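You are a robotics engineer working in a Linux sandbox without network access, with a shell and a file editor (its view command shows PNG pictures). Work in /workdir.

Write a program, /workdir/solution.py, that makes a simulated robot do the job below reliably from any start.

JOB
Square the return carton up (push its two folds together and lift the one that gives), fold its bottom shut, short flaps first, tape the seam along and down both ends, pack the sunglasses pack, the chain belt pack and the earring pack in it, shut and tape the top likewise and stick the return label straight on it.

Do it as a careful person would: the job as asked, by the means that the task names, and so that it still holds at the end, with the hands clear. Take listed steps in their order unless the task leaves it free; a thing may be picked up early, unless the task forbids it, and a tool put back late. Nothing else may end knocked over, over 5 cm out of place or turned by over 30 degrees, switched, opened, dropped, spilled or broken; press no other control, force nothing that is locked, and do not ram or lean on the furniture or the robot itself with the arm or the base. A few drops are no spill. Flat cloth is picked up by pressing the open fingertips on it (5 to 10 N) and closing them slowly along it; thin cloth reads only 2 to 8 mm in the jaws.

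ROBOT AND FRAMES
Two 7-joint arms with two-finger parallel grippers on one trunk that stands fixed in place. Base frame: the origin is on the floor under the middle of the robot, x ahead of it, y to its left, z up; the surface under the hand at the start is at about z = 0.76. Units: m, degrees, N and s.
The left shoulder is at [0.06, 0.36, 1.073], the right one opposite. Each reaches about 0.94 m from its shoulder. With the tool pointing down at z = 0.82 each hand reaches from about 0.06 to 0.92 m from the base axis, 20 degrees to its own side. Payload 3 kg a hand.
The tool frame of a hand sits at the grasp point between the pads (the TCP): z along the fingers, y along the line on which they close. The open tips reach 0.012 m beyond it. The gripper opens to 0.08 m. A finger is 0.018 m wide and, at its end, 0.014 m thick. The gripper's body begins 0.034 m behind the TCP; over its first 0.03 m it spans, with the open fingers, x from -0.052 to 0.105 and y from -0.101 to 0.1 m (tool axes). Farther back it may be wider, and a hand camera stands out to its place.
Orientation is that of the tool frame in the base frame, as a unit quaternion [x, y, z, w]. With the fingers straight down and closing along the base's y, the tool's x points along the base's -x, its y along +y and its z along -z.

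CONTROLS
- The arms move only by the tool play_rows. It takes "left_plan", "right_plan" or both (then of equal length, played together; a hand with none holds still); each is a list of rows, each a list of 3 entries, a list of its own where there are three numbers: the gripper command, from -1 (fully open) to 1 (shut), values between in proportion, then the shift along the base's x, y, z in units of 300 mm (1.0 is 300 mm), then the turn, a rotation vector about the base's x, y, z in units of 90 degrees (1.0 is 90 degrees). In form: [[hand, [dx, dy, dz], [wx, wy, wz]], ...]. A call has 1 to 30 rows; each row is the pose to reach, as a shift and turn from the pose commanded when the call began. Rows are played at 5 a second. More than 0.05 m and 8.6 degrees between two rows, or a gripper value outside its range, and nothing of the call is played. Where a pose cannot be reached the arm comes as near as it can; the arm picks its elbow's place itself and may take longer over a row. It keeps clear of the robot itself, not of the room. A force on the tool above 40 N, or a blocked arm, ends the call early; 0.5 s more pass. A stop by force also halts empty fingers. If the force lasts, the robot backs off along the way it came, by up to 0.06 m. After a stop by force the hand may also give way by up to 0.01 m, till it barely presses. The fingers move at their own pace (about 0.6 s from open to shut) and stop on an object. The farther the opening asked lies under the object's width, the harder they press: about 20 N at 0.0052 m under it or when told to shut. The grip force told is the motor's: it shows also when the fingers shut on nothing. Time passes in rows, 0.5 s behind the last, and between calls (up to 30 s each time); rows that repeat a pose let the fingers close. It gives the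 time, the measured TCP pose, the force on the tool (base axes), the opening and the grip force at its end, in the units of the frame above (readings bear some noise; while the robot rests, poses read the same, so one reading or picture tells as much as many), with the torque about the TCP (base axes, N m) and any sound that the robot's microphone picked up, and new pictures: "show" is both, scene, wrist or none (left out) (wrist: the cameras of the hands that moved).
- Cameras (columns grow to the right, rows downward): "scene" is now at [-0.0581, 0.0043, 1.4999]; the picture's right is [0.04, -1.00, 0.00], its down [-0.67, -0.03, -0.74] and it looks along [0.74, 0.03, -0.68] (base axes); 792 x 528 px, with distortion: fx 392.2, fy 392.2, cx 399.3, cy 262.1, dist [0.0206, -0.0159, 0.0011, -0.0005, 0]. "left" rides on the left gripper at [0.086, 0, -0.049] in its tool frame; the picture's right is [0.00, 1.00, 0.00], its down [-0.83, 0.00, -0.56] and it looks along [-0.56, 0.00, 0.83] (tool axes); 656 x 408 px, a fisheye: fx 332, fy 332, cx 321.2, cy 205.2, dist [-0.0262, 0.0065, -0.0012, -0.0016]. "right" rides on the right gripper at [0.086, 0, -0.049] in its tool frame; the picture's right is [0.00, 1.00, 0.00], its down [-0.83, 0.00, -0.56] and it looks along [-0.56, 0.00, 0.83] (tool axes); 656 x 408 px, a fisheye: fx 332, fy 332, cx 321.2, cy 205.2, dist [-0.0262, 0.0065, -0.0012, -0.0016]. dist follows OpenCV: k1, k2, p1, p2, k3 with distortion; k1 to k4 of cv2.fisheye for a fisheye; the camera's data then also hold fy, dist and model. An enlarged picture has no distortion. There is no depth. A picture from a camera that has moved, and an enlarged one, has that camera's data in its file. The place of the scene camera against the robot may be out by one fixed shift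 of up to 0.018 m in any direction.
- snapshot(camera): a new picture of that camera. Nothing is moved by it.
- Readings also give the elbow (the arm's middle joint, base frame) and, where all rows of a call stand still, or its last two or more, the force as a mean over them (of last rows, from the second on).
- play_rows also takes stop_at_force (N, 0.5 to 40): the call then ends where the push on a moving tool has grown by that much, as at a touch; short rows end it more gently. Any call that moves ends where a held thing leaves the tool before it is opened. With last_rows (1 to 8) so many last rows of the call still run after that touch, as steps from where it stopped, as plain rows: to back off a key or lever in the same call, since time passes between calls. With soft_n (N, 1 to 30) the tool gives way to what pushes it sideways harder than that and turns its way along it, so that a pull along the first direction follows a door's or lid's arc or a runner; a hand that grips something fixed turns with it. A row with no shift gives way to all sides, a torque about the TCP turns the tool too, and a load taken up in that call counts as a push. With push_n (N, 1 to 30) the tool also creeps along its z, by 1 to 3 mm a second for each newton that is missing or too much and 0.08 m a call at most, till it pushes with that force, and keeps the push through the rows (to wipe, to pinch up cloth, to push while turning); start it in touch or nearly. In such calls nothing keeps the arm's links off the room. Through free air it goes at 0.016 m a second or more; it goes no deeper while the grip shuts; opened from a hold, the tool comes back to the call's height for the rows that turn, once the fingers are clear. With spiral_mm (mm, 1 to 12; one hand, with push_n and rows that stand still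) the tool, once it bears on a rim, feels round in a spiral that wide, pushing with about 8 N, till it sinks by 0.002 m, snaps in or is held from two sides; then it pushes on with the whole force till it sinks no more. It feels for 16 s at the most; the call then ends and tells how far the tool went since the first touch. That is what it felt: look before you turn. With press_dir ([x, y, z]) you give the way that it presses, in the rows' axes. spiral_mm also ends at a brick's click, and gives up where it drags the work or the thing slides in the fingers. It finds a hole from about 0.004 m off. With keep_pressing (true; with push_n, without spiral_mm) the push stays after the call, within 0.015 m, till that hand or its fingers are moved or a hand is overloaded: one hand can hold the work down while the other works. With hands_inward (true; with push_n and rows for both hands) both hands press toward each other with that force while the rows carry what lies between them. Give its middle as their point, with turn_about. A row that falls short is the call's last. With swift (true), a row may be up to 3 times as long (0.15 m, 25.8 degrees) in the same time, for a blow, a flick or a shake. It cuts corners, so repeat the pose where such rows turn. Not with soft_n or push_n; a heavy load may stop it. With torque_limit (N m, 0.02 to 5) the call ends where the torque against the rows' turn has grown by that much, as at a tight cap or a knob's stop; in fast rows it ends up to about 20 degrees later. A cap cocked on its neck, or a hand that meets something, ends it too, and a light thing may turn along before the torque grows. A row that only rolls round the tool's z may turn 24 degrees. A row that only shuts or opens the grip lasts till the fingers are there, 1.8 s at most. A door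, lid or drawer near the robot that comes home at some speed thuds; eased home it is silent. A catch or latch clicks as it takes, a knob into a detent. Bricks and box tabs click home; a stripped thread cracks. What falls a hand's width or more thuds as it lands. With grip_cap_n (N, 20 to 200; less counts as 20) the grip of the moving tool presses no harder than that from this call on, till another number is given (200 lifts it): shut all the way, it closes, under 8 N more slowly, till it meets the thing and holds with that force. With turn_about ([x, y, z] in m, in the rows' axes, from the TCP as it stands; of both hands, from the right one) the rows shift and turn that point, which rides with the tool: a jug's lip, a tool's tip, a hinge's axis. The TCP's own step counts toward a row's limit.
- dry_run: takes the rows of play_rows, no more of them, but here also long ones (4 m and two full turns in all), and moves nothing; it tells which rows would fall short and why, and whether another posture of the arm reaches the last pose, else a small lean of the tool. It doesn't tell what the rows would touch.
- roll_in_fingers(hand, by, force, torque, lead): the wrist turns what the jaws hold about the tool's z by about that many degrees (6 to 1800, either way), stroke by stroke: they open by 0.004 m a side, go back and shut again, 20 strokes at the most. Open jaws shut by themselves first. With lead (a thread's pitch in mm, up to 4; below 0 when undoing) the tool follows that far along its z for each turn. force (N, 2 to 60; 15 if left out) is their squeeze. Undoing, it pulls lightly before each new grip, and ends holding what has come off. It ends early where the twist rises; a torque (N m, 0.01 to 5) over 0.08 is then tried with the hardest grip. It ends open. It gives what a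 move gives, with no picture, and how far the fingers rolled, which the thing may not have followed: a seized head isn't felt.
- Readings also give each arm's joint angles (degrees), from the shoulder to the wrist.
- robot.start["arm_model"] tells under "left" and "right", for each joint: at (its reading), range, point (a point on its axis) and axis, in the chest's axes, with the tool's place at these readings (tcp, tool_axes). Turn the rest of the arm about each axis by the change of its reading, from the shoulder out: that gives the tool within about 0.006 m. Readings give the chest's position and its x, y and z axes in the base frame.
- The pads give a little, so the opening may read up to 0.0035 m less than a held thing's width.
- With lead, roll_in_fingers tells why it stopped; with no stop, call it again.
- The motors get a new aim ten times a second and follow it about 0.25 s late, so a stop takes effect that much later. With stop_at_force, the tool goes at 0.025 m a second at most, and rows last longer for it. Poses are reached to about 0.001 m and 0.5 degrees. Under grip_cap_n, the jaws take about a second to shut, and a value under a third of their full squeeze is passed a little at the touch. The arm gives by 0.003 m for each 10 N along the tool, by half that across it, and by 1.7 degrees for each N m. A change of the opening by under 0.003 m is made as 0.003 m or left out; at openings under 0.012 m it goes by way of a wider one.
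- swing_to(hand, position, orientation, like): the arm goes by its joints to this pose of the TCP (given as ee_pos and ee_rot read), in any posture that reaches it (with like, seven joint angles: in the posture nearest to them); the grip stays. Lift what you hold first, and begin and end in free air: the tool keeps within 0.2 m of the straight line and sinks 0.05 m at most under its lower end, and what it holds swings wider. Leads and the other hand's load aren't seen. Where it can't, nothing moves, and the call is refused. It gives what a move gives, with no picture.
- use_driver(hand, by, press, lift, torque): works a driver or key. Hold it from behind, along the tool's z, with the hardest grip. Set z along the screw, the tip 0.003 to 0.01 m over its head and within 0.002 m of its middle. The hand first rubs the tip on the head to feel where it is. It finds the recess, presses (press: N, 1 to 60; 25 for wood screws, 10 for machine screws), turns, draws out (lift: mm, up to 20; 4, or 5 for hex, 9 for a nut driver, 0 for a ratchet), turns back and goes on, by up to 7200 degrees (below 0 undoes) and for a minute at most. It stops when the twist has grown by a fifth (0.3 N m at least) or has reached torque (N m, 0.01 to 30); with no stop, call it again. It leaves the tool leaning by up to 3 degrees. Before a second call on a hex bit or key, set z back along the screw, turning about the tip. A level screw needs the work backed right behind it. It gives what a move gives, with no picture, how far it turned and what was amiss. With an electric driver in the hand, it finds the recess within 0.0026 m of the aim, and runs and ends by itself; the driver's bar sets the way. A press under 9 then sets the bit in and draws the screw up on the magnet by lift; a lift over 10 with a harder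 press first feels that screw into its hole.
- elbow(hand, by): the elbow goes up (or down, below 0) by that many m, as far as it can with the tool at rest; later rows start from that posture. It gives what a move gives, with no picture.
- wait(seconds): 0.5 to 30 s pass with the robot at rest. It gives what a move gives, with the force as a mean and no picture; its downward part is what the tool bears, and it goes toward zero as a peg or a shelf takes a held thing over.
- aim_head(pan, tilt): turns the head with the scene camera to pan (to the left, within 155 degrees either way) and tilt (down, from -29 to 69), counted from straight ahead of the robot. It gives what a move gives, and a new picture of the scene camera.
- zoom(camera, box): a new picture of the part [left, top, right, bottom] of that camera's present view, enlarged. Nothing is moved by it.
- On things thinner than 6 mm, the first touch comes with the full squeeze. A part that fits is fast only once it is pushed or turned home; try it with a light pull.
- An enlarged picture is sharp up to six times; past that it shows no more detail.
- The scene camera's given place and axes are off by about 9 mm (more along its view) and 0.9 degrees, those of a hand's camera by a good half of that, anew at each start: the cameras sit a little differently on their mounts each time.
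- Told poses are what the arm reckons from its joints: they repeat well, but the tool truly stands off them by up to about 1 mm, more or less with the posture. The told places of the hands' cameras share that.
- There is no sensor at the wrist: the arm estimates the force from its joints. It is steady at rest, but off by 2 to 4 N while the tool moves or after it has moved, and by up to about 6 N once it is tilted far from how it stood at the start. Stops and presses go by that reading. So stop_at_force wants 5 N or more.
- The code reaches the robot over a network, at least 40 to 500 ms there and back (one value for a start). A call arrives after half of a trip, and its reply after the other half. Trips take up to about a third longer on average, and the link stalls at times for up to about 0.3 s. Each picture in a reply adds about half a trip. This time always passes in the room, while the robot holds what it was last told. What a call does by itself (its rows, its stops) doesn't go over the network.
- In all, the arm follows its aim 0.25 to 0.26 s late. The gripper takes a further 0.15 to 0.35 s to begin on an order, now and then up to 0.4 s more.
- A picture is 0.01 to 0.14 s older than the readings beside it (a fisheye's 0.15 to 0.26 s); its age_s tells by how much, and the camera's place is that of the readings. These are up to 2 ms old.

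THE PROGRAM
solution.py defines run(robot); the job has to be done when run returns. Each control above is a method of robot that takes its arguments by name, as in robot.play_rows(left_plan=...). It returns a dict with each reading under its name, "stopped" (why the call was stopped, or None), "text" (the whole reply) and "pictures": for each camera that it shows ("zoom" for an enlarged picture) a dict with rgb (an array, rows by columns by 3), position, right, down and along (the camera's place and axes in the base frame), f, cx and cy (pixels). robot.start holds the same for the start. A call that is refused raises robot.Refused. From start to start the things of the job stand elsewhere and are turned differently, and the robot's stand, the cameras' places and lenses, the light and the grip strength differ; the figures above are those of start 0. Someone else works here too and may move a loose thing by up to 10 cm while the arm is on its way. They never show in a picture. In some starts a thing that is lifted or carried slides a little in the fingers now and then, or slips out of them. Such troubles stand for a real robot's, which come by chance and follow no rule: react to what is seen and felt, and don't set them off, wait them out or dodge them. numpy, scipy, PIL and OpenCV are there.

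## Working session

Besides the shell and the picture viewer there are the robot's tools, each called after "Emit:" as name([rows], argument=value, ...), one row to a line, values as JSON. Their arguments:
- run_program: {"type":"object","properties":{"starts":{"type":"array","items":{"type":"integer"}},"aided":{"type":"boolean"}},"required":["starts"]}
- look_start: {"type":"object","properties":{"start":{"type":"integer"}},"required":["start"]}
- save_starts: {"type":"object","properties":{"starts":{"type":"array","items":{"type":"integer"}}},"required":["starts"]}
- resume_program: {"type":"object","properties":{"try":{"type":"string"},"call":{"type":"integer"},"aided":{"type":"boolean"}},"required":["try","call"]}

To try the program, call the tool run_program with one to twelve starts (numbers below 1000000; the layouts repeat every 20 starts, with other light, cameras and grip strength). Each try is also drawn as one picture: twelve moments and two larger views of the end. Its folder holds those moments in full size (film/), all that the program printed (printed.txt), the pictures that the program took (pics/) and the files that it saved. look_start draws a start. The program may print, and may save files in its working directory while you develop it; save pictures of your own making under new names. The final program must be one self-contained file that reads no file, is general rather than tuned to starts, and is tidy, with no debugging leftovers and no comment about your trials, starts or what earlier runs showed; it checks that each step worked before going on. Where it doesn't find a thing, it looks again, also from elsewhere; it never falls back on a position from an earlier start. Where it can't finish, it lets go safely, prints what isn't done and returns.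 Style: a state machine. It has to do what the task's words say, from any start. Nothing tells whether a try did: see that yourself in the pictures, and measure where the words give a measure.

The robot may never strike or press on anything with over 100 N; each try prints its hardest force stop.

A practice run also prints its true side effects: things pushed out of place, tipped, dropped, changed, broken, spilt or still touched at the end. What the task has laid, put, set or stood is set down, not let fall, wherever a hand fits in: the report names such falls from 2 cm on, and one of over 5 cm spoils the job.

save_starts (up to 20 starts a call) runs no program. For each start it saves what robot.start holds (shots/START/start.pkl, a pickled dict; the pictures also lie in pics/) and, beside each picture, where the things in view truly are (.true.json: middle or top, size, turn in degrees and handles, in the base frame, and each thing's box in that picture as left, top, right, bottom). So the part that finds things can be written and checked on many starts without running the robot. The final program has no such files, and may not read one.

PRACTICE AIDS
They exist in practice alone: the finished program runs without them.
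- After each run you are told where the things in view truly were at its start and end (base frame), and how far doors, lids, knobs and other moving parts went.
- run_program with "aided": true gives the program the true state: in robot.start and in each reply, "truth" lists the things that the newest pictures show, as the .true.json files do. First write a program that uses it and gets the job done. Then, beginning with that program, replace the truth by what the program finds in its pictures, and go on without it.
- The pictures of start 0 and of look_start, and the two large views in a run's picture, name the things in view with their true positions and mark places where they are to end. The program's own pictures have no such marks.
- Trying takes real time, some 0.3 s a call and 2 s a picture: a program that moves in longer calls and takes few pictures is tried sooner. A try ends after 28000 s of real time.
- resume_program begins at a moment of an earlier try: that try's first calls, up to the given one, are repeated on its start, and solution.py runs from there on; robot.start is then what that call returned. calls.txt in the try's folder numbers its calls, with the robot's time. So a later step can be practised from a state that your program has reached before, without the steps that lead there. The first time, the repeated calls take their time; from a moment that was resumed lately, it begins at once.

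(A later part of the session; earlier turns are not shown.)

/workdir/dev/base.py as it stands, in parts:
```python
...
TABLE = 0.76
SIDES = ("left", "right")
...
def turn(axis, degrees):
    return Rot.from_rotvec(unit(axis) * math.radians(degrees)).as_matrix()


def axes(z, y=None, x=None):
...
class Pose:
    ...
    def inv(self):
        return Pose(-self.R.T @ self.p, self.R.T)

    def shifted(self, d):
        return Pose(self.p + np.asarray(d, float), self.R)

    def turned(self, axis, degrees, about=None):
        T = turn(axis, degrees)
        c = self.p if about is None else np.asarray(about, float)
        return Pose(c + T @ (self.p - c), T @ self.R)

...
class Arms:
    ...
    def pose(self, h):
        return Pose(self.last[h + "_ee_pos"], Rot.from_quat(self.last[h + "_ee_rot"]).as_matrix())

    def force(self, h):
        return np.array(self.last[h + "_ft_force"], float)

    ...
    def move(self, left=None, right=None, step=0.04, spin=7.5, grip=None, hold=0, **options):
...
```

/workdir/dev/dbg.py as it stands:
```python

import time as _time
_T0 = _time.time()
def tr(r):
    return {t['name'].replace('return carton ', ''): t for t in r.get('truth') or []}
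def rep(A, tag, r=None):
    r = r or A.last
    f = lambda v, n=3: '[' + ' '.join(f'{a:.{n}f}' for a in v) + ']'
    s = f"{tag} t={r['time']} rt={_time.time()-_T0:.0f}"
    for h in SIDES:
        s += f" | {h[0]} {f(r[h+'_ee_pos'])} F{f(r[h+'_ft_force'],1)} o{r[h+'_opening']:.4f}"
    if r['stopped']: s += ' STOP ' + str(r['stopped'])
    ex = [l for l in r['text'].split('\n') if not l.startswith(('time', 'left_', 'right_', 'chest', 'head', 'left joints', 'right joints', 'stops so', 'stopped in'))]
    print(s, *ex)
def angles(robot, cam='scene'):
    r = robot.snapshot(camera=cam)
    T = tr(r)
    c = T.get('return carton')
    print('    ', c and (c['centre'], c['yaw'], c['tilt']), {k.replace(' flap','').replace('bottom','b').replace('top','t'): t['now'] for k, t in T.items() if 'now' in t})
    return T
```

```bash
cd /workdir; cat > dev/last.sh <<'E'
#!/bin/bash
ls -d /workdir/runs/* | tail -${1:-1} | head -1
E
chmod +x dev/last.sh; cut -c1-200 $(dev/last.sh)/printed.txt | grep -v "F\[-\?[0-9]\.[0-9] -\?[0-4]\.[0-9] .*F\[" | sed "s/, 'left b.*//; s/, 'left t.*//"
```

```text
== trial 0 0.0015 0 0.0015
in t=9.4 rt=10 | l [0.583 -0.051 0.774] F[0.4 5.1 -0.1] o0.0400 | r [0.561 -0.447 0.774] F[0.4 -2.4 -0.3] o0.0400
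in t=10.9 rt=13 | l [0.583 -0.051 0.774] F[0.9 10.2 1.0] o0.0400 | r [0.561 -0.447 0.774] F[0.1 -6.9 -0.5] o0.0400
in t=12.5 rt=18 | l [0.583 -0.051 0.774] F[-0.1 14.8 2.2] o0.0400 | r [0.562 -0.447 0.774] F[-0.5 -12.3 0.0] o0.0400
in t=14.0 rt=22 | l [0.583 -0.051 0.774] F[-0.5 18.7 2.8] o0.0400 | r [0.561 -0.447 0.774] F[-1.8 -17.6 2.4] o0.0400
     ([0.576, -0.169, 0.762], -93.0, 0) {'left wall': 2.0, 'back wall': 178.0
in t=16.2 rt=29 | l [0.584 -0.051 0.774] F[-1.1 24.8 6.6] o0.0400 | r [0.562 -0.447 0.774] F[-1.7 -21.1 1.8] o0.0400
     ([0.577, -0.169, 0.762], -93.0, 0) {'left wall': 2.0, 'back wall': 178.0
in t=18.4 rt=37 | l [0.584 -0.051 0.774] F[-0.7 27.6 5.4] o0.0400 | r [0.561 -0.447 0.774] F[-2.0 -23.9 1.4] o0.0400
     ([0.577, -0.169, 0.762], -93.0, 0) {'left wall': 2.2, 'back wall': 177.8
in t=20.6 rt=45 | l [0.585 -0.051 0.774] F[-0.7 32.0 6.7] o0.0400 | r [0.561 -0.447 0.774] F[-1.7 -30.1 1.6] o0.0400
     ([0.577, -0.169, 0.762], -93.0, 0) {'left wall': 2.1, 'back wall': 177.9
     ([0.575, -0.169, 0.762], -93.0, 0) {'left wall': 2.0, 'back wall': 178.0
== trial 6 0.0025 10 0.0075
in t=32.2 rt=64 | l [0.582 -0.050 0.774] F[-0.1 7.3 0.0] o0.0400 | r [0.561 -0.449 0.779] F[-0.7 -3.8 -0.5] o0.0400
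in t=33.7 rt=67 | l [0.582 -0.050 0.773] F[-0.5 10.9 0.7] o0.0400 | r [0.561 -0.449 0.780] F[-0.6 -8.0 -0.7] o0.0400
in t=35.2 rt=71 | l [0.583 -0.050 0.773] F[-0.8 15.7 2.1] o0.0400 | r [0.561 -0.449 0.780] F[-1.1 -12.7 0.0] o0.0400
in t=36.8 rt=74 | l [0.583 -0.050 0.773] F[-1.2 19.4 3.1] o0.0400 | r [0.561 -0.449 0.780] F[-1.2 -15.5 0.2] o0.0400
     ([0.576, -0.169, 0.762], -93.0, 0) {'left wall': 2.2, 'back wall': 177.8
in t=39.0 rt=80 | l [0.584 -0.050 0.773] F[-1.5 23.6 4.5] o0.0403 | r [0.561 -0.448 0.781] F[-1.5 -19.5 0.2] o0.0400
     ([0.576, -0.169, 0.762], -93.0, 0) {'left wall': 2.3, 'back wall': 177.7
in t=41.2 rt=86 | l [0.584 -0.050 0.773] F[-1.9 28.4 5.7] o0.0403 | r [0.562 -0.448 0.781] F[-1.4 -23.7 0.3] o0.0400
     ([0.576, -0.169, 0.762], -93.0, 0) {'left wall': 2.6, 'back wall': 177.4
in t=43.4 rt=92 | l [0.584 -0.050 0.773] F[-2.3 32.4 6.6] o0.0403 | r [0.562 -0.448 0.781] F[-1.7 -28.0 0.5] o0.0400
     ([0.577, -0.169, 0.762], -93.0, 0) {'left wall': 2.6, 'back wall': 177.4
in t=45.6 rt=98 | l [0.585 -0.050 0.773] F[-2.2 36.5 6.4] o0.0403 | r [0.562 -0.449 0.782] F[-2.5 -31.9 2.1] o0.0399
     ([0.577, -0.17, 0.762], -93.0, 0) {'left wall': 2.9, 'back wall': 177.1
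     ([0.576, -0.169, 0.762], -93.0, 0) {'left wall': 2.0, 'back wall': 178.0
== trial 0 0.0015 25 0.005
in t=57.0 rt=116 | l [0.583 -0.051 0.774] F[0.6 7.3 -0.6] o0.0400 | r [0.561 -0.452 0.776] F[-1.6 -5.6 0.4] o0.0400
in t=58.6 rt=120 | l [0.583 -0.051 0.774] F[0.9 11.6 0.0] o0.0400 | r [0.561 -0.452 0.777] F[-1.8 -9.6 0.3] o0.0400
in t=60.1 rt=123 | l [0.584 -0.052 0.774] F[0.5 15.6 1.8] o0.0400 | r [0.561 -0.452 0.778] F[-2.9 -13.6 -0.4] o0.0400
in t=61.7 rt=127 | l [0.584 -0.052 0.774] F[0.2 18.4 2.5] o0.0400 | r [0.561 -0.452 0.778] F[-2.9 -17.2 -0.6] o0.0400
     ([0.576, -0.17, 0.762], -93.0, 0) {'left wall': 2.6, 'back wall': 177.4
in t=63.9 rt=133 | l [0.585 -0.052 0.774] F[0.5 22.1 3.1] o0.0400 | r [0.562 -0.452 0.778] F[-3.3 -20.8 0.5] o0.0400
     ([0.577, -0.17, 0.762], -93.0, 0) {'left wall': 2.7, 'back wall': 177.3
in t=66.1 rt=139 | l [0.585 -0.052 0.774] F[-1.1 26.9 4.3] o0.0400 | r [0.561 -0.452 0.779] F[-3.2 -24.7 0.3] o0.0399
     ([0.577, -0.17, 0.762], -93.0, 0) {'left wall': 2.8, 'back wall': 177.2
in t=68.3 rt=146 | l [0.585 -0.052 0.774] F[-0.3 31.0 5.5] o0.0400 | r [0.562 -0.451 0.779] F[-4.0 -28.2 0.2] o0.0400
     ([0.577, -0.17, 0.762], -93.0, 0) {'left wall': 3.0, 'back wall': 177.0
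in t=70.5 rt=152 | l [0.586 -0.052 0.774] F[-0.6 35.0 7.3] o0.0400 | r [0.562 -0.451 0.779] F[-3.7 -32.2 0.3] o0.0399
     ([0.577, -0.17, 0.762], -93.0, 0) {'left wall': 3.0, 'back wall': 177.0
     ([0.575, -0.17, 0.762], -93.0, 0) {'left wall': 2.0
== trial -8 0.0025 -8 0.0025
in t=82.4 rt=170 | l [0.583 -0.052 0.774] F[1.0 8.3 0.8] o0.0400 | r [0.560 -0.447 0.775] F[-0.2 -6.1 0.2] o0.0400
in t=84.0 rt=173 | l [0.583 -0.052 0.774] F[1.0 13.3 2.7] o0.0400 | r [0.560 -0.447 0.775] F[-0.2 -10.4 -0.1] o0.0400
in t=85.5 rt=177 | l [0.584 -0.052 0.774] F[1.1 17.0 3.4] o0.0400 | r [0.560 -0.447 0.775] F[-1.5 -14.9 0.6] o0.0400
in t=87.0 rt=180 | l [0.584 -0.052 0.774] F[1.1 21.1 4.8] o0.0400 | r [0.560 -0.447 0.775] F[-1.7 -17.5 0.8] o0.0400
     ([0.575, -0.169, 0.762], -93.0, 0) {'left wall': 2.0, 'back wall': 178.0
in t=89.2 rt=186 | l [0.585 -0.052 0.774] F[0.9 25.3 5.9] o0.0403 | r [0.560 -0.446 0.775] F[-1.5 -22.0 1.4] o0.0400
     ([0.575, -0.169, 0.762], -93.0, 0) {'left wall': 2.0, 'back wall': 178.0
in t=91.4 rt=192 | l [0.585 -0.052 0.774] F[0.0 29.9 7.1] o0.0406 | r [0.559 -0.446 0.774] F[-2.0 -26.5 0.8] o0.0400
     ([0.575, -0.169, 0.762], -93.0, 0) {'left wall': 2.0, 'back wall': 178.0
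in t=93.6 rt=197 | l [0.585 -0.052 0.774] F[-0.4 35.9 9.1] o0.0406 | r [0.559 -0.446 0.774] F[-2.6 -31.4 1.0] o0.0400
     ([0.575, -0.169, 0.762], -93.0, 0) {'left wall': 2.0, 'back wall': 178.0
     ([0.574, -0.169, 0.762], -93.0, 0) {'left wall': 2.0, 'back wall': 178.0
== trial 25 0.005 25 0.005
in t=107.1 rt=218 | l [0.581 -0.049 0.777] F[-0.7 5.3 2.7] o0.0400 | r [0.559 -0.449 0.776] F[-1.3 -3.5 1.6] o0.0400
in t=108.6 rt=221 | l [0.581 -0.050 0.777] F[-0.7 9.0 4.4] o0.0400 | r [0.559 -0.448 0.777] F[-0.1 -6.0 0.9] o0.0400
in t=110.1 rt=224 | l [0.582 -0.050 0.778] F[-0.5 11.6 6.1] o0.0400 | r [0.560 -0.448 0.777] F[-0.7 -8.0 -0.5] o0.0400
in t=111.7 rt=228 | l [0.582 -0.052 0.778] F[-1.2 14.1 6.9] o0.0400 | r [0.560 -0.447 0.777] F[-1.6 -12.0 1.1] o0.0400
in t=113.2 rt=231 | l [0.583 -0.052 0.779] F[-1.1 16.8 8.3] o0.0400 | r [0.560 -0.446 0.777] F[-1.7 -14.7 1.1] o0.0400
in t=114.7 rt=234 | l [0.583 -0.053 0.779] F[-2.2 19.5 9.8] o0.0400 | r [0.560 -0.446 0.778] F[-1.9 -18.7 1.2] o0.0400
     ([0.575, -0.165, 0.762], -93.0, 0) {'left wall': 2.1
in t=116.9 rt=240 | l [0.583 -0.054 0.780] F[-1.1 22.0 10.6] o0.0400 | r [0.560 -0.446 0.778] F[-1.9 -22.2 0.5] o0.0400
     ([0.575, -0.165, 0.762], -93.0, 0) {'left wall': 2.7
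in t=119.1 rt=245 | l [0.583 -0.054 0.780] F[-2.5 25.9 12.7] o0.0400 | r [0.560 -0.446 0.778] F[-2.7 -24.6 1.4] o0.0399
     ([0.575, -0.164, 0.762], -93.0, 0) {'left wall': 2.7
in t=121.3 rt=251 | l [0.584 -0.056 0.781] F[-0.3 26.2 12.4] o0.0400 | r [0.561 -0.446 0.779] F[-2.2 -27.8 1.4] o0.0400
     ([0.576, -0.164, 0.762], -93.0, 0) {'left wall': 2.9
in t=123.5 rt=256 | l [0.584 -0.057 0.781] F[-2.2 29.8 14.5] o0.0400 | r [0.560 -0.445 0.779] F[-2.5 -30.9 0.9] o0.0400
     ([0.576, -0.164, 0.762], -93.0, 0) {'left wall': 3.1
     ([0.574, -0.16, 0.762], -93.0, 0) {'left wall': 2.0
```

```bash
cd /workdir; cat >> dev/dbg.py <<'E'
def rep1(A, tag):
    r = A.last
    f = lambda v, n=3: '[' + ' '.join(f'{a:.{n}f}' for a in v) + ']'
    print(tag, *(f"{h[0]} F{f(r[h+'_ft_force'],1)}" for h in SIDES), r['stopped'] or '')
def ang(robot, tag='', cam='scene', keys=None):
    r = robot.snapshot(camera=cam)
    T = tr(r)
    c = T.get('return carton')
    d = {k.replace(' flap','').replace('bottom','b').replace('top','t').replace(' wall','W').replace('left','L').replace('right','R').replace('front','F').replace('back','B').replace(' ',''): t['now'] for k, t in T.items() if 'now' in t}
    print('  ', tag, f"t={r['time']}", c and (c['centre'], c['yaw'], c['tilt']), ' '.join(f'{k}={d[k]}' for k in sorted(d)))
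    return T
E
cat > dev/e1.py <<'E'
def run(robot):
    A=Arms(robot)
    T=tr(robot.start)
    c=T['return carton']
    C=Pose([c['centre'][0],c['centre'][1],TABLE],turn(Z,c['yaw']))
    cx,cy,cz=C.R.T
    def hand(side,x,z,tilt,cam):
        s=1 if side=='left' else -1
        zz=s*cx*math.sin(math.radians(tilt))-Z*math.cos(math.radians(tilt))
        R=axes(zz,x=cam*s*cx)
        return Pose(C*[x,0,z]-0.012*zz,R)
    L=hand('left',-0.11-0.02,0.0015,3,-1); Rr=hand('right',0.27+0.02,0.005,25,1)
    A.move(L.shifted([0,0,0.1]),Rr.shifted([0,0,0.1]),grip={'left':0.04,'right':0.04})
    A.move([L.shifted(Z*0.03),L],[Rr.shifted(Z*0.03),Rr],step=0.02,hold=2); rep(A,'down')
    A.move(L.shifted(cx*0.017),Rr.shifted(-cx*0.017),step=0.004,hold=2); rep1(A,'in')
    for i in range(14):
        f=abs(A.force('right')@cx)
        if f>22 or A.last['stopped']: break
        d=min(0.003,(24-f)/2250)
        A.move(A.aim['left'].shifted(cx*d),A.aim['right'].shifted(-cx*d),hold=2); rep1(A,'in')
    ang(robot)
    piv=C*[0.11,0,0.0035]
    a0=2
    for a in (4,7,10,15,20,30,45,60,70):
        tip=A.pose('right')*[0.009,0,0.012]
        q=Pose(tip).turned(cy,-(a-a0),piv).p; a0=a
        f=np.linalg.norm(A.force('right'))
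        A.move(right=A.aim['right'].shifted(q-tip+(cx*0.004 if (a>10 and f>10) else 0)),step=0.005,hold=2); rep(A,f'lift {a}')
        ang(robot)
    for i in range(4):
        A.move(right=A.aim['right'].shifted(cx*0.02-Z*0.008),step=0.01,hold=2); rep1(A,'back'); ang(robot)
    A.move(A.aim['left'].shifted(-cx*0.02+Z*0.1),A.aim['right'].shifted(cx*0.03+Z*0.1),step=0.02,hold=2); ang(robot)
    robot.wait(seconds=3); T=ang(robot)
E
cat dev/base.py dev/dbg.py dev/e1.py > solution.py
```

```text
(no output)
```

Emit:
run_program(starts=[4], aided=true)

```text
start 4: the program crashed; ended at 12 s after 6 calls; force stops 0; side effects: return carton is still touched; return carton right is still touched; return carton back is still touched; return carton left is still touched; picture: runs/006_start4/film.png
truly, at the start (base frame, m): return carton middle [0.576, -0.169, 0.762], turned -93.0 degrees; sunglasses pack middle [0.717, 0.073, 0.78], turned -89.0 degrees; return carton inside top [0.531, -0.167, 0.843], turned -93.0 degrees; chain belt pack middle [0.533, 0.075, 0.778], turned 137.0 degrees; earring pack middle [0.537, 0.192, 0.774], turned -92.0 degrees; return label middle [0.673, 0.253, 0.835], turned -119.0 degrees; return carton back wall middle [0.567, -0.329, 0.771], turned to 178.0 degrees (shut 90.0, open 0.0); return carton back top flap middle [0.659, -0.334, 0.771], turned to 0.0 degrees (shut 90.0, open 0.0); return carton back bottom flap middle [0.476, -0.324, 0.771], turned to 0.0 degrees (shut 90.0, open 0.0); return carton right bottom flap middle [0.478, -0.354, 0.765], turned to -0.0 degrees (shut 90.0, open 0.0); return carton front top flap middle [0.667, -0.174, 0.762], turned to 0.0 degrees (shut 90.0, open 0.0);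 return carton left wall middle [0.577, -0.139, 0.768], turned to 2.0 degrees (shut 90.0, open 0.0); blue tape gun middle [0.654, -0.563, 0.789], turned 19.0 degrees; return carton front bottom flap middle [0.484, -0.164, 0.762], turned to 0.0 degrees (shut 90.0, open 0.0); return carton left top flap middle [0.664, -0.144, 0.768], turned to 0.0 degrees (shut 90.0, open 0.0); return carton left bottom flap middle [0.49, -0.135, 0.768], turned to 0.0 degrees (shut 90.0, open 0.0)
truly, at the end (base frame, m): return carton middle [0.577, -0.17, 0.762], turned -93.0 degrees; sunglasses pack middle [0.717, 0.073, 0.78], turned -89.0 degrees; return carton inside top [0.532, -0.168, 0.843], turned -93.0 degrees; chain belt pack middle [0.533, 0.075, 0.778], turned 137.0 degrees; earring pack middle [0.537, 0.192, 0.774], turned -92.0 degrees; return label middle [0.673, 0.253, 0.835], turned -119.0 degrees; return carton left wall middle [0.578, -0.14, 0.769], turned to 2.4 degrees (shut 90.0, open 0.0); return carton back wall middle [0.568, -0.33, 0.772], turned to 177.6 degrees (shut 90.0, open 0.0); return carton left top flap middle [0.666, -0.145, 0.769], turned to 0.0 degrees (shut 90.0, open 0.0); return carton left bottom flap middle [0.491, -0.135, 0.769], turned to 0.0 degrees (shut 90.0, open 0.0); return carton front top flap middle [0.668, -0.175, 0.762], turned to 0.0 degrees (shut 90.0, open 0.0); return carton front bottom flap middle [0.486, -0.165, 0.762], turned to 0.0 degrees (shut 90.0, open 0.0); return carton back bottom flap middle [0.477, -0.325, 0.772], turned to 0.0 degrees (shut 90.0, open 0.0); return carton back top flap middle [0.66, -0.334, 0.772], turned to 0.0 degrees (shut 90.0, open 0.0); blue tape gun middle [0.655, -0.572, 0.789],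 turned 15.0 degrees; label feeder middle [0.695, 0.241, 0.797], turned -119.0 degrees
truly, parts that move: return carton back wall turns from 90 (shut) to 0 (open) degrees: 178 at the start, 177.6 to 178 on the way, 177.6 at the end; return carton back top flap turns from 90 (shut) to 0 (open) degrees: 0 at the start, 0 to 0 on the way, 0 at the end; return carton back bottom flap turns from 90 (shut) to 0 (open) degrees: 0 at the start, 0 to 0 on the way, 0 at the end; return carton right bottom flap turns from 90 (shut) to 0 (open) degrees: -0 at the start, -0 to -0 on the way, -0 at the end; return carton front top flap turns from 90 (shut) to 0 (open) degrees: 0 at the start, 0 to 0 on the way, 0 at the end; return carton left wall turns from 90 (shut) to 0 (open) degrees: 2 at the start, 2 to 2.4 on the way, 2.4 at the end; return carton front bottom flap turns from 90 (shut) to 0 (open) degrees: 0 at the start, 0 to 0 on the way, 0 at the end; return carton left top flap turns from 90 (shut) to 0 (open) degrees: 0 at the start, 0 to 0 on the way, 0 at the end
down t=5.9 rt=5 | l [0.583 -0.039 0.773] F[0.0 3.0 0.0] o0.0400 | r [0.560 -0.463 0.776] F[0.2 0.4 -0.4] o0.0400
in l F[0.2 12.0 0.7] r F[-1.6 -10.1 0.7] 
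in l F[0.2 18.6 1.7] r F[-1.3 -16.4 0.0] 
in l F[-0.7 24.9 5.0] r F[-2.1 -22.2 0.1] 
Traceback (most recent call last):
  File "solution.py", line 176, in run
    ang(robot)
    ~~~^^^^^^^
  File "solution.py", line 154, in ang
    print('  ', tag, f"t={r['time']}", c and (c['centre'], c['yaw'], c['tilt']), ' '.join(f'{k}={d[k]}' for k in sorted(d)))
                          ~^^^^^^^^
KeyError: 'time'
```

```bash
cd /workdir; sed -i "s/print('  ', tag, f\"t={r\['time'\]}\", /print('  ', tag, /" dev/dbg.py; cat dev/base.py dev/dbg.py dev/e1.py > solution.py
```

```text
(no output)
```

Emit:
run_program(starts=[4], aided=true)

```text
start 4: the program ran to its end; ended at 56 s after 36 calls; force stops 1, the hardest at 40 N; side effects: none; picture: runs/007_start4/film.png
truly, at the start (base frame, m): return carton middle [0.576, -0.169, 0.762], turned -93.0 degrees; sunglasses pack middle [0.717, 0.073, 0.78], turned -89.0 degrees; return carton inside top [0.531, -0.167, 0.843], turned -93.0 degrees; chain belt pack middle [0.533, 0.075, 0.778], turned 137.0 degrees; earring pack middle [0.537, 0.192, 0.774], turned -92.0 degrees; return label middle [0.673, 0.253, 0.835], turned -119.0 degrees; return carton back wall middle [0.567, -0.329, 0.771], turned to 178.0 degrees (shut 90.0, open 0.0); return carton back top flap middle [0.659, -0.334, 0.771], turned to 0.0 degrees (shut 90.0, open 0.0); return carton back bottom flap middle [0.476, -0.324, 0.771], turned to 0.0 degrees (shut 90.0, open 0.0); return carton right bottom flap middle [0.478, -0.354, 0.765], turned to -0.0 degrees (shut 90.0, open 0.0); return carton front top flap middle [0.667, -0.174, 0.762], turned to 0.0 degrees (shut 90.0, open 0.0); return carton left wall middle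 [0.577, -0.139, 0.768], turned to 2.0 degrees (shut 90.0, open 0.0); blue tape gun middle [0.654, -0.563, 0.789], turned 19.0 degrees; return carton front bottom flap middle [0.484, -0.164, 0.762], turned to 0.0 degrees (shut 90.0, open 0.0); return carton left top flap middle [0.664, -0.144, 0.768], turned to 0.0 degrees (shut 90.0, open 0.0); return carton left bottom flap middle [0.49, -0.135, 0.768], turned to 0.0 degrees (shut 90.0, open 0.0)
truly, at the end (base frame, m): return carton middle [0.576, -0.179, 0.762], turned -93.0 degrees; sunglasses pack middle [0.717, 0.073, 0.78], turned -89.0 degrees; return carton inside top [0.531, -0.177, 0.843], turned -93.0 degrees; chain belt pack middle [0.533, 0.075, 0.778], turned 137.0 degrees; earring pack middle [0.537, 0.192, 0.774], turned -92.0 degrees; return label middle [0.673, 0.253, 0.835], turned -119.0 degrees; return carton left wall middle [0.577, -0.145, 0.79], turned to 17.7 degrees (shut 90.0, open 0.0); return carton left top flap middle [0.665, -0.149, 0.79], turned to 0.0 degrees (shut 90.0, open 0.0); return carton left bottom flap middle [0.49, -0.14, 0.79], turned to 0.0 degrees (shut 90.0, open 0.0); return carton front top flap middle [0.667, -0.184, 0.762], turned to 0.0 degrees (shut 90.0, open 0.0); return carton front bottom flap middle [0.484, -0.174, 0.762], turned to 0.0 degrees (shut 90.0, open 0.0); return carton back wall middle [0.567, -0.331, 0.814], turned to 162.3 degrees (shut 90.0, open 0.0); blue tape gun middle [0.656, -0.573, 0.789], turned 16.0 degrees; return carton back top flap middle [0.659, -0.336, 0.814], turned to 0.0 degrees (shut 90.0, open 0.0); return carton right top flap middle [0.653, -0.37, 0.786], turned to -0.0 degrees (shut 90.0, open 0.0); return carton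 back bottom flap middle [0.476, -0.326, 0.814], turned to 0.0 degrees (shut 90.0, open 0.0)
truly, parts that move: return carton back wall turns from 90 (shut) to 0 (open) degrees: 178 at the start, 118.3 to 178 on the way, 162.3 at the end; return carton back top flap turns from 90 (shut) to 0 (open) degrees: 0 at the start, 0 to 0 on the way, 0 at the end; return carton back bottom flap turns from 90 (shut) to 0 (open) degrees: 0 at the start, 0 to 0 on the way, 0 at the end; return carton right bottom flap turns from 90 (shut) to 0 (open) degrees: -0 at the start, -0 to -0 on the way, -0 at the end; return carton front top flap turns from 90 (shut) to 0 (open) degrees: 0 at the start, 0 to 0 on the way, 0 at the end; return carton left wall turns from 90 (shut) to 0 (open) degrees: 2 at the start, 2 to 61.7 on the way, 17.7 at the end; return carton front bottom flap turns from 90 (shut) to 0 (open) degrees: 0 at the start, 0 to 0 on the way, 0 at the end; return carton left top flap turns from 90 (shut) to 0 (open) degrees: 0 at the start, 0 to 0 on the way, 0 at the end
49 0.801] F[-1.9 -23.1 3.5] o0.0400
    ([0.577, -0.17, 0.762], -93.0, 0) BW=169.1 Bb=0.0 Bt=0.0 Fb=0.0 Ft=0.0 LW=10.9 Lb=0.0 Lt=0.0 Rb=-0.0
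lift 15 t=21.0 rt=44 | l [0.585 -0.052 0.773] F[1.6 22.1 2.1] o0.0400 | r [0.562 -0.447 0.814] F[-1.4 -18.0 3.0] o0.0400
    ([0.577, -0.171, 0.762], -93.0, 0) BW=164.3 Bb=0.0 Bt=0.0 Fb=0.0 Ft=0.0 LW=15.7 Lb=0.0 Lt=0.0 Rb=-0.0
lift 20 t=23.6 rt=52 | l [0.584 -0.054 0.773] F[1.6 18.6 1.0] o0.0400 | r [0.562 -0.445 0.827] F[-3.0 -13.1 1.7] o0.0400
    ([0.577, -0.173, 0.762], -93.0, 0) BW=159.3 Bb=0.0 Bt=0.0 Fb=0.0 Ft=0.0 LW=20.7 Lb=0.0 Lt=0.0 Rb=-0.0
lift 30 t=26.8 rt=60 | l [0.583 -0.056 0.773] F[1.5 14.7 -0.2] o0.0400 | r [0.562 -0.435 0.853] F[-1.9 -9.3 3.6] o0.0400
    ([0.576, -0.176, 0.762], -93.0, 0) BW=149.0 Bb=0.0 Bt=0.0 Fb=0.0 Ft=0.0 LW=31.0 Lb=0.0 Lt=0.0 Rb=-0.0
lift 45 t=30.6 rt=70 | l [0.582 -0.058 0.773] F[1.6 10.3 -1.2] o0.0400 | r [0.564 -0.411 0.887] F[-1.3 -5.4 2.7] o0.0400
    ([0.575, -0.179, 0.762], -93.0, 0) BW=133.2 Bb=0.0 Bt=0.0 Fb=0.0 Ft=0.0 LW=46.8 Lb=0.0 Lt=0.0 RW=46.8 Rb=-0.0
lift 60 t=33.4 rt=77 | l [0.583 -0.058 0.774] F[0.8 3.6 1.3] o0.0400 | r [0.565 -0.396 0.900] F[-0.7 -1.2 0.8] o0.0400 STOP stopped in row 6 (left hand): the force on the tool passed its limit at 40 N (the readings are from after the stop); the commanded pose is now the measured one
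    ([0.575, -0.179, 0.762], -93.0, 0) BW=126.7 Bb=0.0 Bt=0.0 Fb=0.0 Ft=0.0 LW=53.3 Lb=0.0 Lt=0.0 RW=53.3 Rb=-0.0
lift 70 t=36.6 rt=85 | l [0.585 -0.054 0.778] F[0.0 13.9 8.5] o0.0400 | r [0.566 -0.376 0.917] F[-2.2 -11.1 0.6] o0.0400
    ([0.577, -0.181, 0.764], -93.0, 1) BW=118.3 Bb=0.0 Bt=0.0 Fb=0.0 Ft=0.0 LW=61.7 Lb=0.0 Lt=0.0 RW=61.7 Rb=-0.0
back l F[1.1 2.6 2.9] r F[-1.3 -1.9 0.2] 
    ([0.576, -0.18, 0.765], -93.0, 2) BW=126.2 Bb=0.0 Bt=0.0 Fb=0.0 Ft=0.0 LW=53.8 Lb=0.0 Lt=0.0 RW=53.8 Rb=-0.0
back l F[0.1 0.9 -1.4] r F[0.4 0.4 0.9] 
    ([0.576, -0.179, 0.769], -93.0, 4) BW=137.6 Bb=0.0 Bt=0.0 Fb=0.0 Ft=0.0 LW=42.4 Lb=0.0 Lt=0.0 Rb=-0.0
back l F[0.5 0.0 -1.3] r F[-2.2 0.0 0.6] 
    ([0.576, -0.179, 0.762], -93.0, 0) BW=162.3 Bb=0.0 Bt=0.0 Fb=0.0 Ft=0.0 LW=17.7 Lb=0.0 Lt=0.0 Rb=-0.0
back l F[0.5 0.0 -1.2] r F[-1.4 0.4 0.8] 
    ([0.576, -0.179, 0.762], -93.0, 0) BW=162.3 Bb=0.0 Bt=0.0 Fb=0.0 Ft=0.0 LW=17.7 Lb=0.0 Lt=0.0 Rb=-0.0
    ([0.576, -0.179, 0.762], -93.0, 0) BW=162.3 Bb=0.0 Bt=0.0 Fb=0.0 Ft=0.0 LW=17.7 Lb=0.0 Lt=0.0 Rb=-0.0
    ([0.576, -0.179, 0.762], -93.0, 0) BW=162.3 Bb=0.0 Bt=0.0 Fb=0.0 Ft=0.0 LW=17.7 Lb=0.0 Lt=0.0 Rb=-0.0
```

```bash
cd /workdir; ls dev runs; head -16 runs/007_start4/printed.txt | cut -c1-170
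```

```text
dev:
base.py
dbg.py
e1.py
last.sh
lib0.py
mont.py

runs:
002_start3
003_start3
004_start4
005_start4
006_start4
007_start4
down t=5.9 rt=6 | l [0.583 -0.038 0.773] F[0.8 2.6 0.4] o0.0400 | r [0.561 -0.464 0.776] F[0.2 1.0 -0.2] o0.0400
in l F[1.2 12.8 1.4] r F[-1.0 -10.9 1.0] 
in l F[1.5 18.0 1.6] r F[-1.4 -17.3 0.6] 
in l F[1.0 24.9 3.6] r F[-2.0 -22.0 1.1] 
    ([0.577, -0.17, 0.762], -93.0, 0) BW=177.6 Bb=0.0 Bt=0.0 Fb=0.0 Ft=0.0 LW=2.4 Lb=0.0 Lt=0.0
lift 4 t=13.7 rt=23 | l [0.585 -0.051 0.773] F[1.8 24.7 3.4] o0.0400 | r [0.561 -0.451 0.783] F[-2.6 -22.2 0.5] o0.0400
    ([0.577, -0.17, 0.762], -93.0, 0) BW=175.5 Bb=0.0 Bt=0.0 Fb=0.0 Ft=0.0 LW=4.5 Lb=0.0 Lt=0.0 Rb=-0.0
lift 7 t=16.1 rt=30 | l [0.585 -0.051 0.773] F[1.7 24.5 2.6] o0.0400 | r [0.562 -0.450 0.792] F[-3.0 -23.0 1.9] o0.0399
    ([0.577, -0.17, 0.762], -93.0, 0) BW=172.3 Bb=0.0 Bt=0.0 Fb=0.0 Ft=0.0 LW=7.7 Lb=0.0 Lt=0.0 Rb=-0.0
lift 10 t=18.4 rt=37 | l [0.585 -0.051 0.773] F[1.7 24.6 2.8] o0.0400 | r [0.562 -0.449 0.801] F[-1.9 -23.1 3.5] o0.0400
    ([0.577, -0.17, 0.762], -93.0, 0) BW=169.1 Bb=0.0 Bt=0.0 Fb=0.0 Ft=0.0 LW=10.9 Lb=0.0 Lt=0.0 Rb=-0.0
lift 15 t=21.0 rt=44 | l [0.585 -0.052 0.773] F[1.6 22.1 2.1] o0.0400 | r [0.562 -0.447 0.814] F[-1.4 -18.0 3.0] o0.0400
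    ([0.577, -0.171, 0.762], -93.0, 0) BW=164.3 Bb=0.0 Bt=0.0 Fb=0.0 Ft=0.0 LW=15.7 Lb=0.0 Lt=0.0 Rb=-0.0
lift 20 t=23.6 rt=52 | l [0.584 -0.054 0.773] F[1.6 18.6 1.0] o0.0400 | r [0.562 -0.445 0.827] F[-3.0 -13.1 1.7] o0.0400
    ([0.577, -0.173, 0.762], -93.0, 0) BW=159.3 Bb=0.0 Bt=0.0 Fb=0.0 Ft=0.0 LW=20.7 Lb=0.0 Lt=0.0 Rb=-0.0
lift 30 t=26.8 rt=60 | l [0.583 -0.056 0.773] F[1.5 14.7 -0.2] o0.0400 | r [0.562 -0.435 0.853] F[-1.9 -9.3 3.6] o0.0400
```

View /workdir/runs/007_start4/film.png

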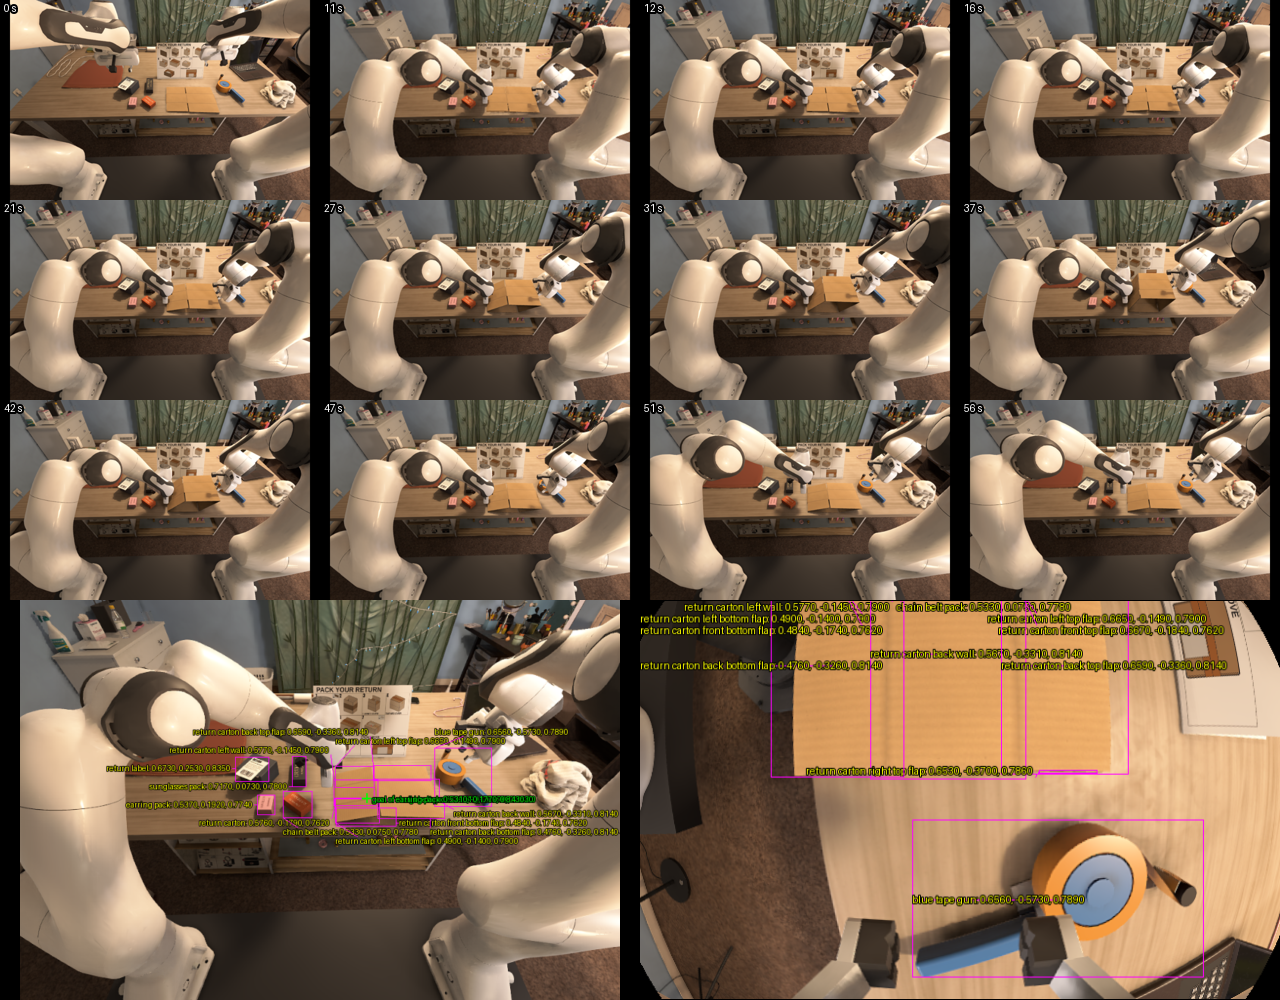

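```bash
cd /workdir
cat > dev/kin.py <<'E'
import numpy as np, pickle, math
from scipy.spatial.transform import Rotation as Rot
def skew(a): return np.array([[0,-a[2],a[1]],[a[2],0,-a[0]],[-a[1],a[0],0]])
class Chain:
    def __init__(self, m, chest=(0,0,1.073)):
        self.q0=np.radians(m['at']); self.lim=np.radians(m['range'])
        self.pt=np.array(m['point'])+chest; ax=np.array(m['axis']); self.ax=ax/np.linalg.norm(ax,axis=1)[:,None]
        self.tcp=np.array(m['tcp'])+chest
        self.R0=Rot.from_matrix(np.array(m['tool_axes']).T).as_matrix()
        self.K=[skew(a) for a in self.ax]; self.K2=[k@k for k in self.K]
    def fk(self,q):
        R=np.eye(3); t=np.zeros(3); P=[];Ax=[]
        for i in range(7):
            P.append(R@self.pt[i]+t); Ax.append(R@self.ax[i])
            d=q[i]-self.q0[i]
            Ri=np.eye(3)+math.sin(d)*self.K[i]+(1-math.cos(d))*self.K2[i]
            t=t+R@(self.pt[i]-Ri@self.pt[i]); R=R@Ri
        return R@self.tcp+t, R@self.R0, np.array(P), np.array(Ax)
    def ik(self,p,R,q,iters=60,center=0.0):
        q=np.array(q,float); mid=self.lim.mean(1); half=(self.lim[:,1]-self.lim[:,0])/2
        for it in range(iters):
            pp,RR,P,Ax=self.fk(q)
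            e=np.r_[p-pp,0.3*Rot.from_matrix(R@RR.T).as_rotvec()]
            err=np.linalg.norm(e)
            if err<2e-4 and (center==0 or it>12): break
            J=np.r_[np.cross(Ax,pp-P).T,0.3*Ax.T]
            Ji=J.T@np.linalg.inv(J@J.T+1e-4*np.eye(6))
            dq=Ji@e
            if center and it<iters-8:
                u=(q-mid)/half; dq+=(np.eye(7)-Ji@J)@(-center*u**5)
            m=np.abs(dq).max()
            if m>0.3: dq*=0.3/m
            q=np.clip(q+dq,self.lim[:,0],self.lim[:,1])
        return q,err
    def margin(self,q): return np.degrees(np.minimum(q-self.lim[:,0],self.lim[:,1]-q).min())
    def solve_all(self,p,R,n=20,seed=0):
        rng=np.random.default_rng(seed); out=[]
        for i in range(n):
            q=self.q0 if i==0 else self.q0*0.5+0.5*self.lim.mean(1)+rng.uniform(-1,1,7)*np.array([.8,.6,.8,.5,2.5,1,2.5])
            q,e=self.ik(p,R,np.clip(q,self.lim[:,0],self.lim[:,1]),center=0.3)
            if e<1e-3 and all(np.abs(q-o).max()>0.5 for o in out): out.append(q)
        return out
def chains(start=0):
    d=pickle.load(open(f'/workdir/shots/{start}/start.pkl','rb'))
    return {h:Chain(d['arm_model'][h]) for h in ('left','right')}
if __name__=='__main__':
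    C=chains()
    np.set_printoptions(precision=3,suppress=True)
    for h,q in (('left',[19.1, 29.6, 17.8, 107.5, -0.5, 39.0, -58.6]),('right',[-7.8, 10.8, -5.6, 133.2, 17.4, 39.2, -114.4])):
        p,R,P,Ax=C[h].fk(np.radians(q)); print(p,Rot.from_matrix(R).as_quat(),P[3])
    for h in C:
        p,R,P,Ax=C[h].fk(np.zeros(7)); print(p,R,P,Ax,sep='\n')
E
python3 dev/kin.py
cat > dev/cam.py <<'E'
import numpy as np, json, cv2
from PIL import Image
def load(path):
    d=json.load(open(path[:-4]+'.json')); d['rgb']=np.array(Image.open(path).convert('RGB')); return d
def rays(pic,uv):
    uv=np.array(uv,float).reshape(-1,1,2)
    K=np.array([[pic['f'],0,pic['cx']],[0,pic.get('fy',pic['f']),pic['cy']],[0,0,1]])
    m=pic.get('model')
    if m=='fisheye': n=cv2.fisheye.undistortPoints(uv,K,np.array(pic['dist'],float))
    else: n=cv2.undistortPoints(uv,K,np.array(pic['dist'],float) if m else None)
    n=n.reshape(-1,2)
    return n[:,:1]*np.array(pic['right'])+n[:,1:]*np.array(pic['down'])+np.array(pic['along'])
def onz(pic,uv,z):
    r=rays(pic,uv); p=np.array(pic['position']); return p+r*((z-p[2])/r[:,2])[:,None]
def proj(pic,P):
    P=np.array(P,float).reshape(-1,3)-np.array(pic['position'])
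    c=P@np.array([pic['right'],pic['down'],pic['along']]).T
    K=np.array([[pic['f'],0,pic['cx']],[0,pic.get('fy',pic['f']),pic['cy']],[0,0,1]])
    m=pic.get('model')
    if m=='fisheye': return cv2.fisheye.projectPoints(c.reshape(-1,1,3),np.zeros(3),np.zeros(3),K,np.array(pic['dist'],float))[0].reshape(-1,2)
    return cv2.projectPoints(c,np.zeros(3),np.zeros(3),K,np.array(pic['dist'],float) if m else None)[0].reshape(-1,2)
def ortho(pic,origin,ex,ey,w,h,res):
    u,v=np.meshgrid((np.arange(int(w/res))+.5)*res-w/2,h/2-(np.arange(int(h/res))+.5)*res)
    P=np.array(origin)+u[...,None]*np.array(ex)+v[...,None]*np.array(ey)
    uv=proj(pic,P.reshape(-1,3)).reshape(*u.shape,2).astype(np.float32)
    return cv2.remap(pic['rgb'],uv[...,0],uv[...,1],cv2.INTER_LINEAR)
E
cat runs/003_start3/pics/010_zoom.json; echo; python3 - <<'E'
import sys; sys.path.insert(0,'/workdir/dev')
from cam import *
import math
a=math.radians(4); ex=np.array([math.cos(a),math.sin(a),0]); ey=np.array([-math.sin(a),math.cos(a),0])
ims=[]
for f,z in (('010_zoom',0.814),('009_right',0.806)):
    pic=load(f'/workdir/runs/003_start3/pics/{f}.png')
    im=ortho(pic,[0.554,-0.502,z],ex,ey,0.34,0.14,0.00025)
    for k in range(-16,17,2):
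        x=int((k*0.01+0.17)/0.00025); cv2.line(im,(x,0),(x,im.shape[0]),(255,255,255),1); cv2.putText(im,str(k),(x+2,12),0,0.45,(0,255,0))
    for k in range(-6,7,2):
        y=int((0.07-k*0.01)/0.00025); cv2.line(im,(0,y),(im.shape[1],y),(255,255,255),1); cv2.putText(im,str(k),(2,y-2),0,0.45,(0,255,0))
    ims.append(im)
Image.fromarray(np.vstack(ims)).save('/workdir/pics/a.png')
E
```

```text
[ 0.584 -0.035  0.897] [ 0.724  0.684 -0.062  0.059] [0.264 0.263 1.309]
[ 0.561 -0.463  0.896] [-0.687  0.721  0.06   0.063] [ 0.197 -0.387  1.368]
[-0.028  0.36   1.98 ]
[[ 1.  0.  0.]
 [-0.  1. -0.]
 [-0.  0.  1.]]
[[ 0.06   0.36   1.073]
 [ 0.06   0.36   1.073]
 [ 0.06   0.36   1.389]
 [ 0.143  0.36   1.389]
 [ 0.06   0.36   1.773]
 [ 0.06   0.36   1.773]
 [-0.028  0.36   1.88 ]]
[[ 0.  0. -1.]
 [ 0.  1.  0.]
 [-0.  0. -1.]
 [ 0.  1.  0.]
 [-0.  0. -1.]
 [ 0.  1.  0.]
 [-0.  0. -1.]]
[-0.028 -0.36   1.98 ]
[[ 1.  0.  0.]
 [-0.  1.  0.]
 [-0. -0.  1.]]
[[ 0.06  -0.36   1.073]
 [ 0.06  -0.36   1.073]
 [ 0.06  -0.36   1.389]
 [ 0.142 -0.36   1.389]
 [ 0.06  -0.36   1.773]
 [ 0.06  -0.36   1.773]
 [-0.028 -0.36   1.88 ]]
[[ 0.  0.  1.]
 [-0.  1.  0.]
 [-0.  0.  1.]
 [-0.  1. -0.]
 [ 0.  0.  1.]
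 [-0.  1. -0.]
 [ 0.  0.  1.]]
{"position": [0.6143, -0.5015, 1.0381], "right": [0.0008, 1.0, -0.0034], "down": [1.0, -0.0008, 0.004], "along": [0.004, -0.0034, -1.0], "f": 772.4, "cx": 328.4, "cy": 328.4, "age_s": 0.201}
```

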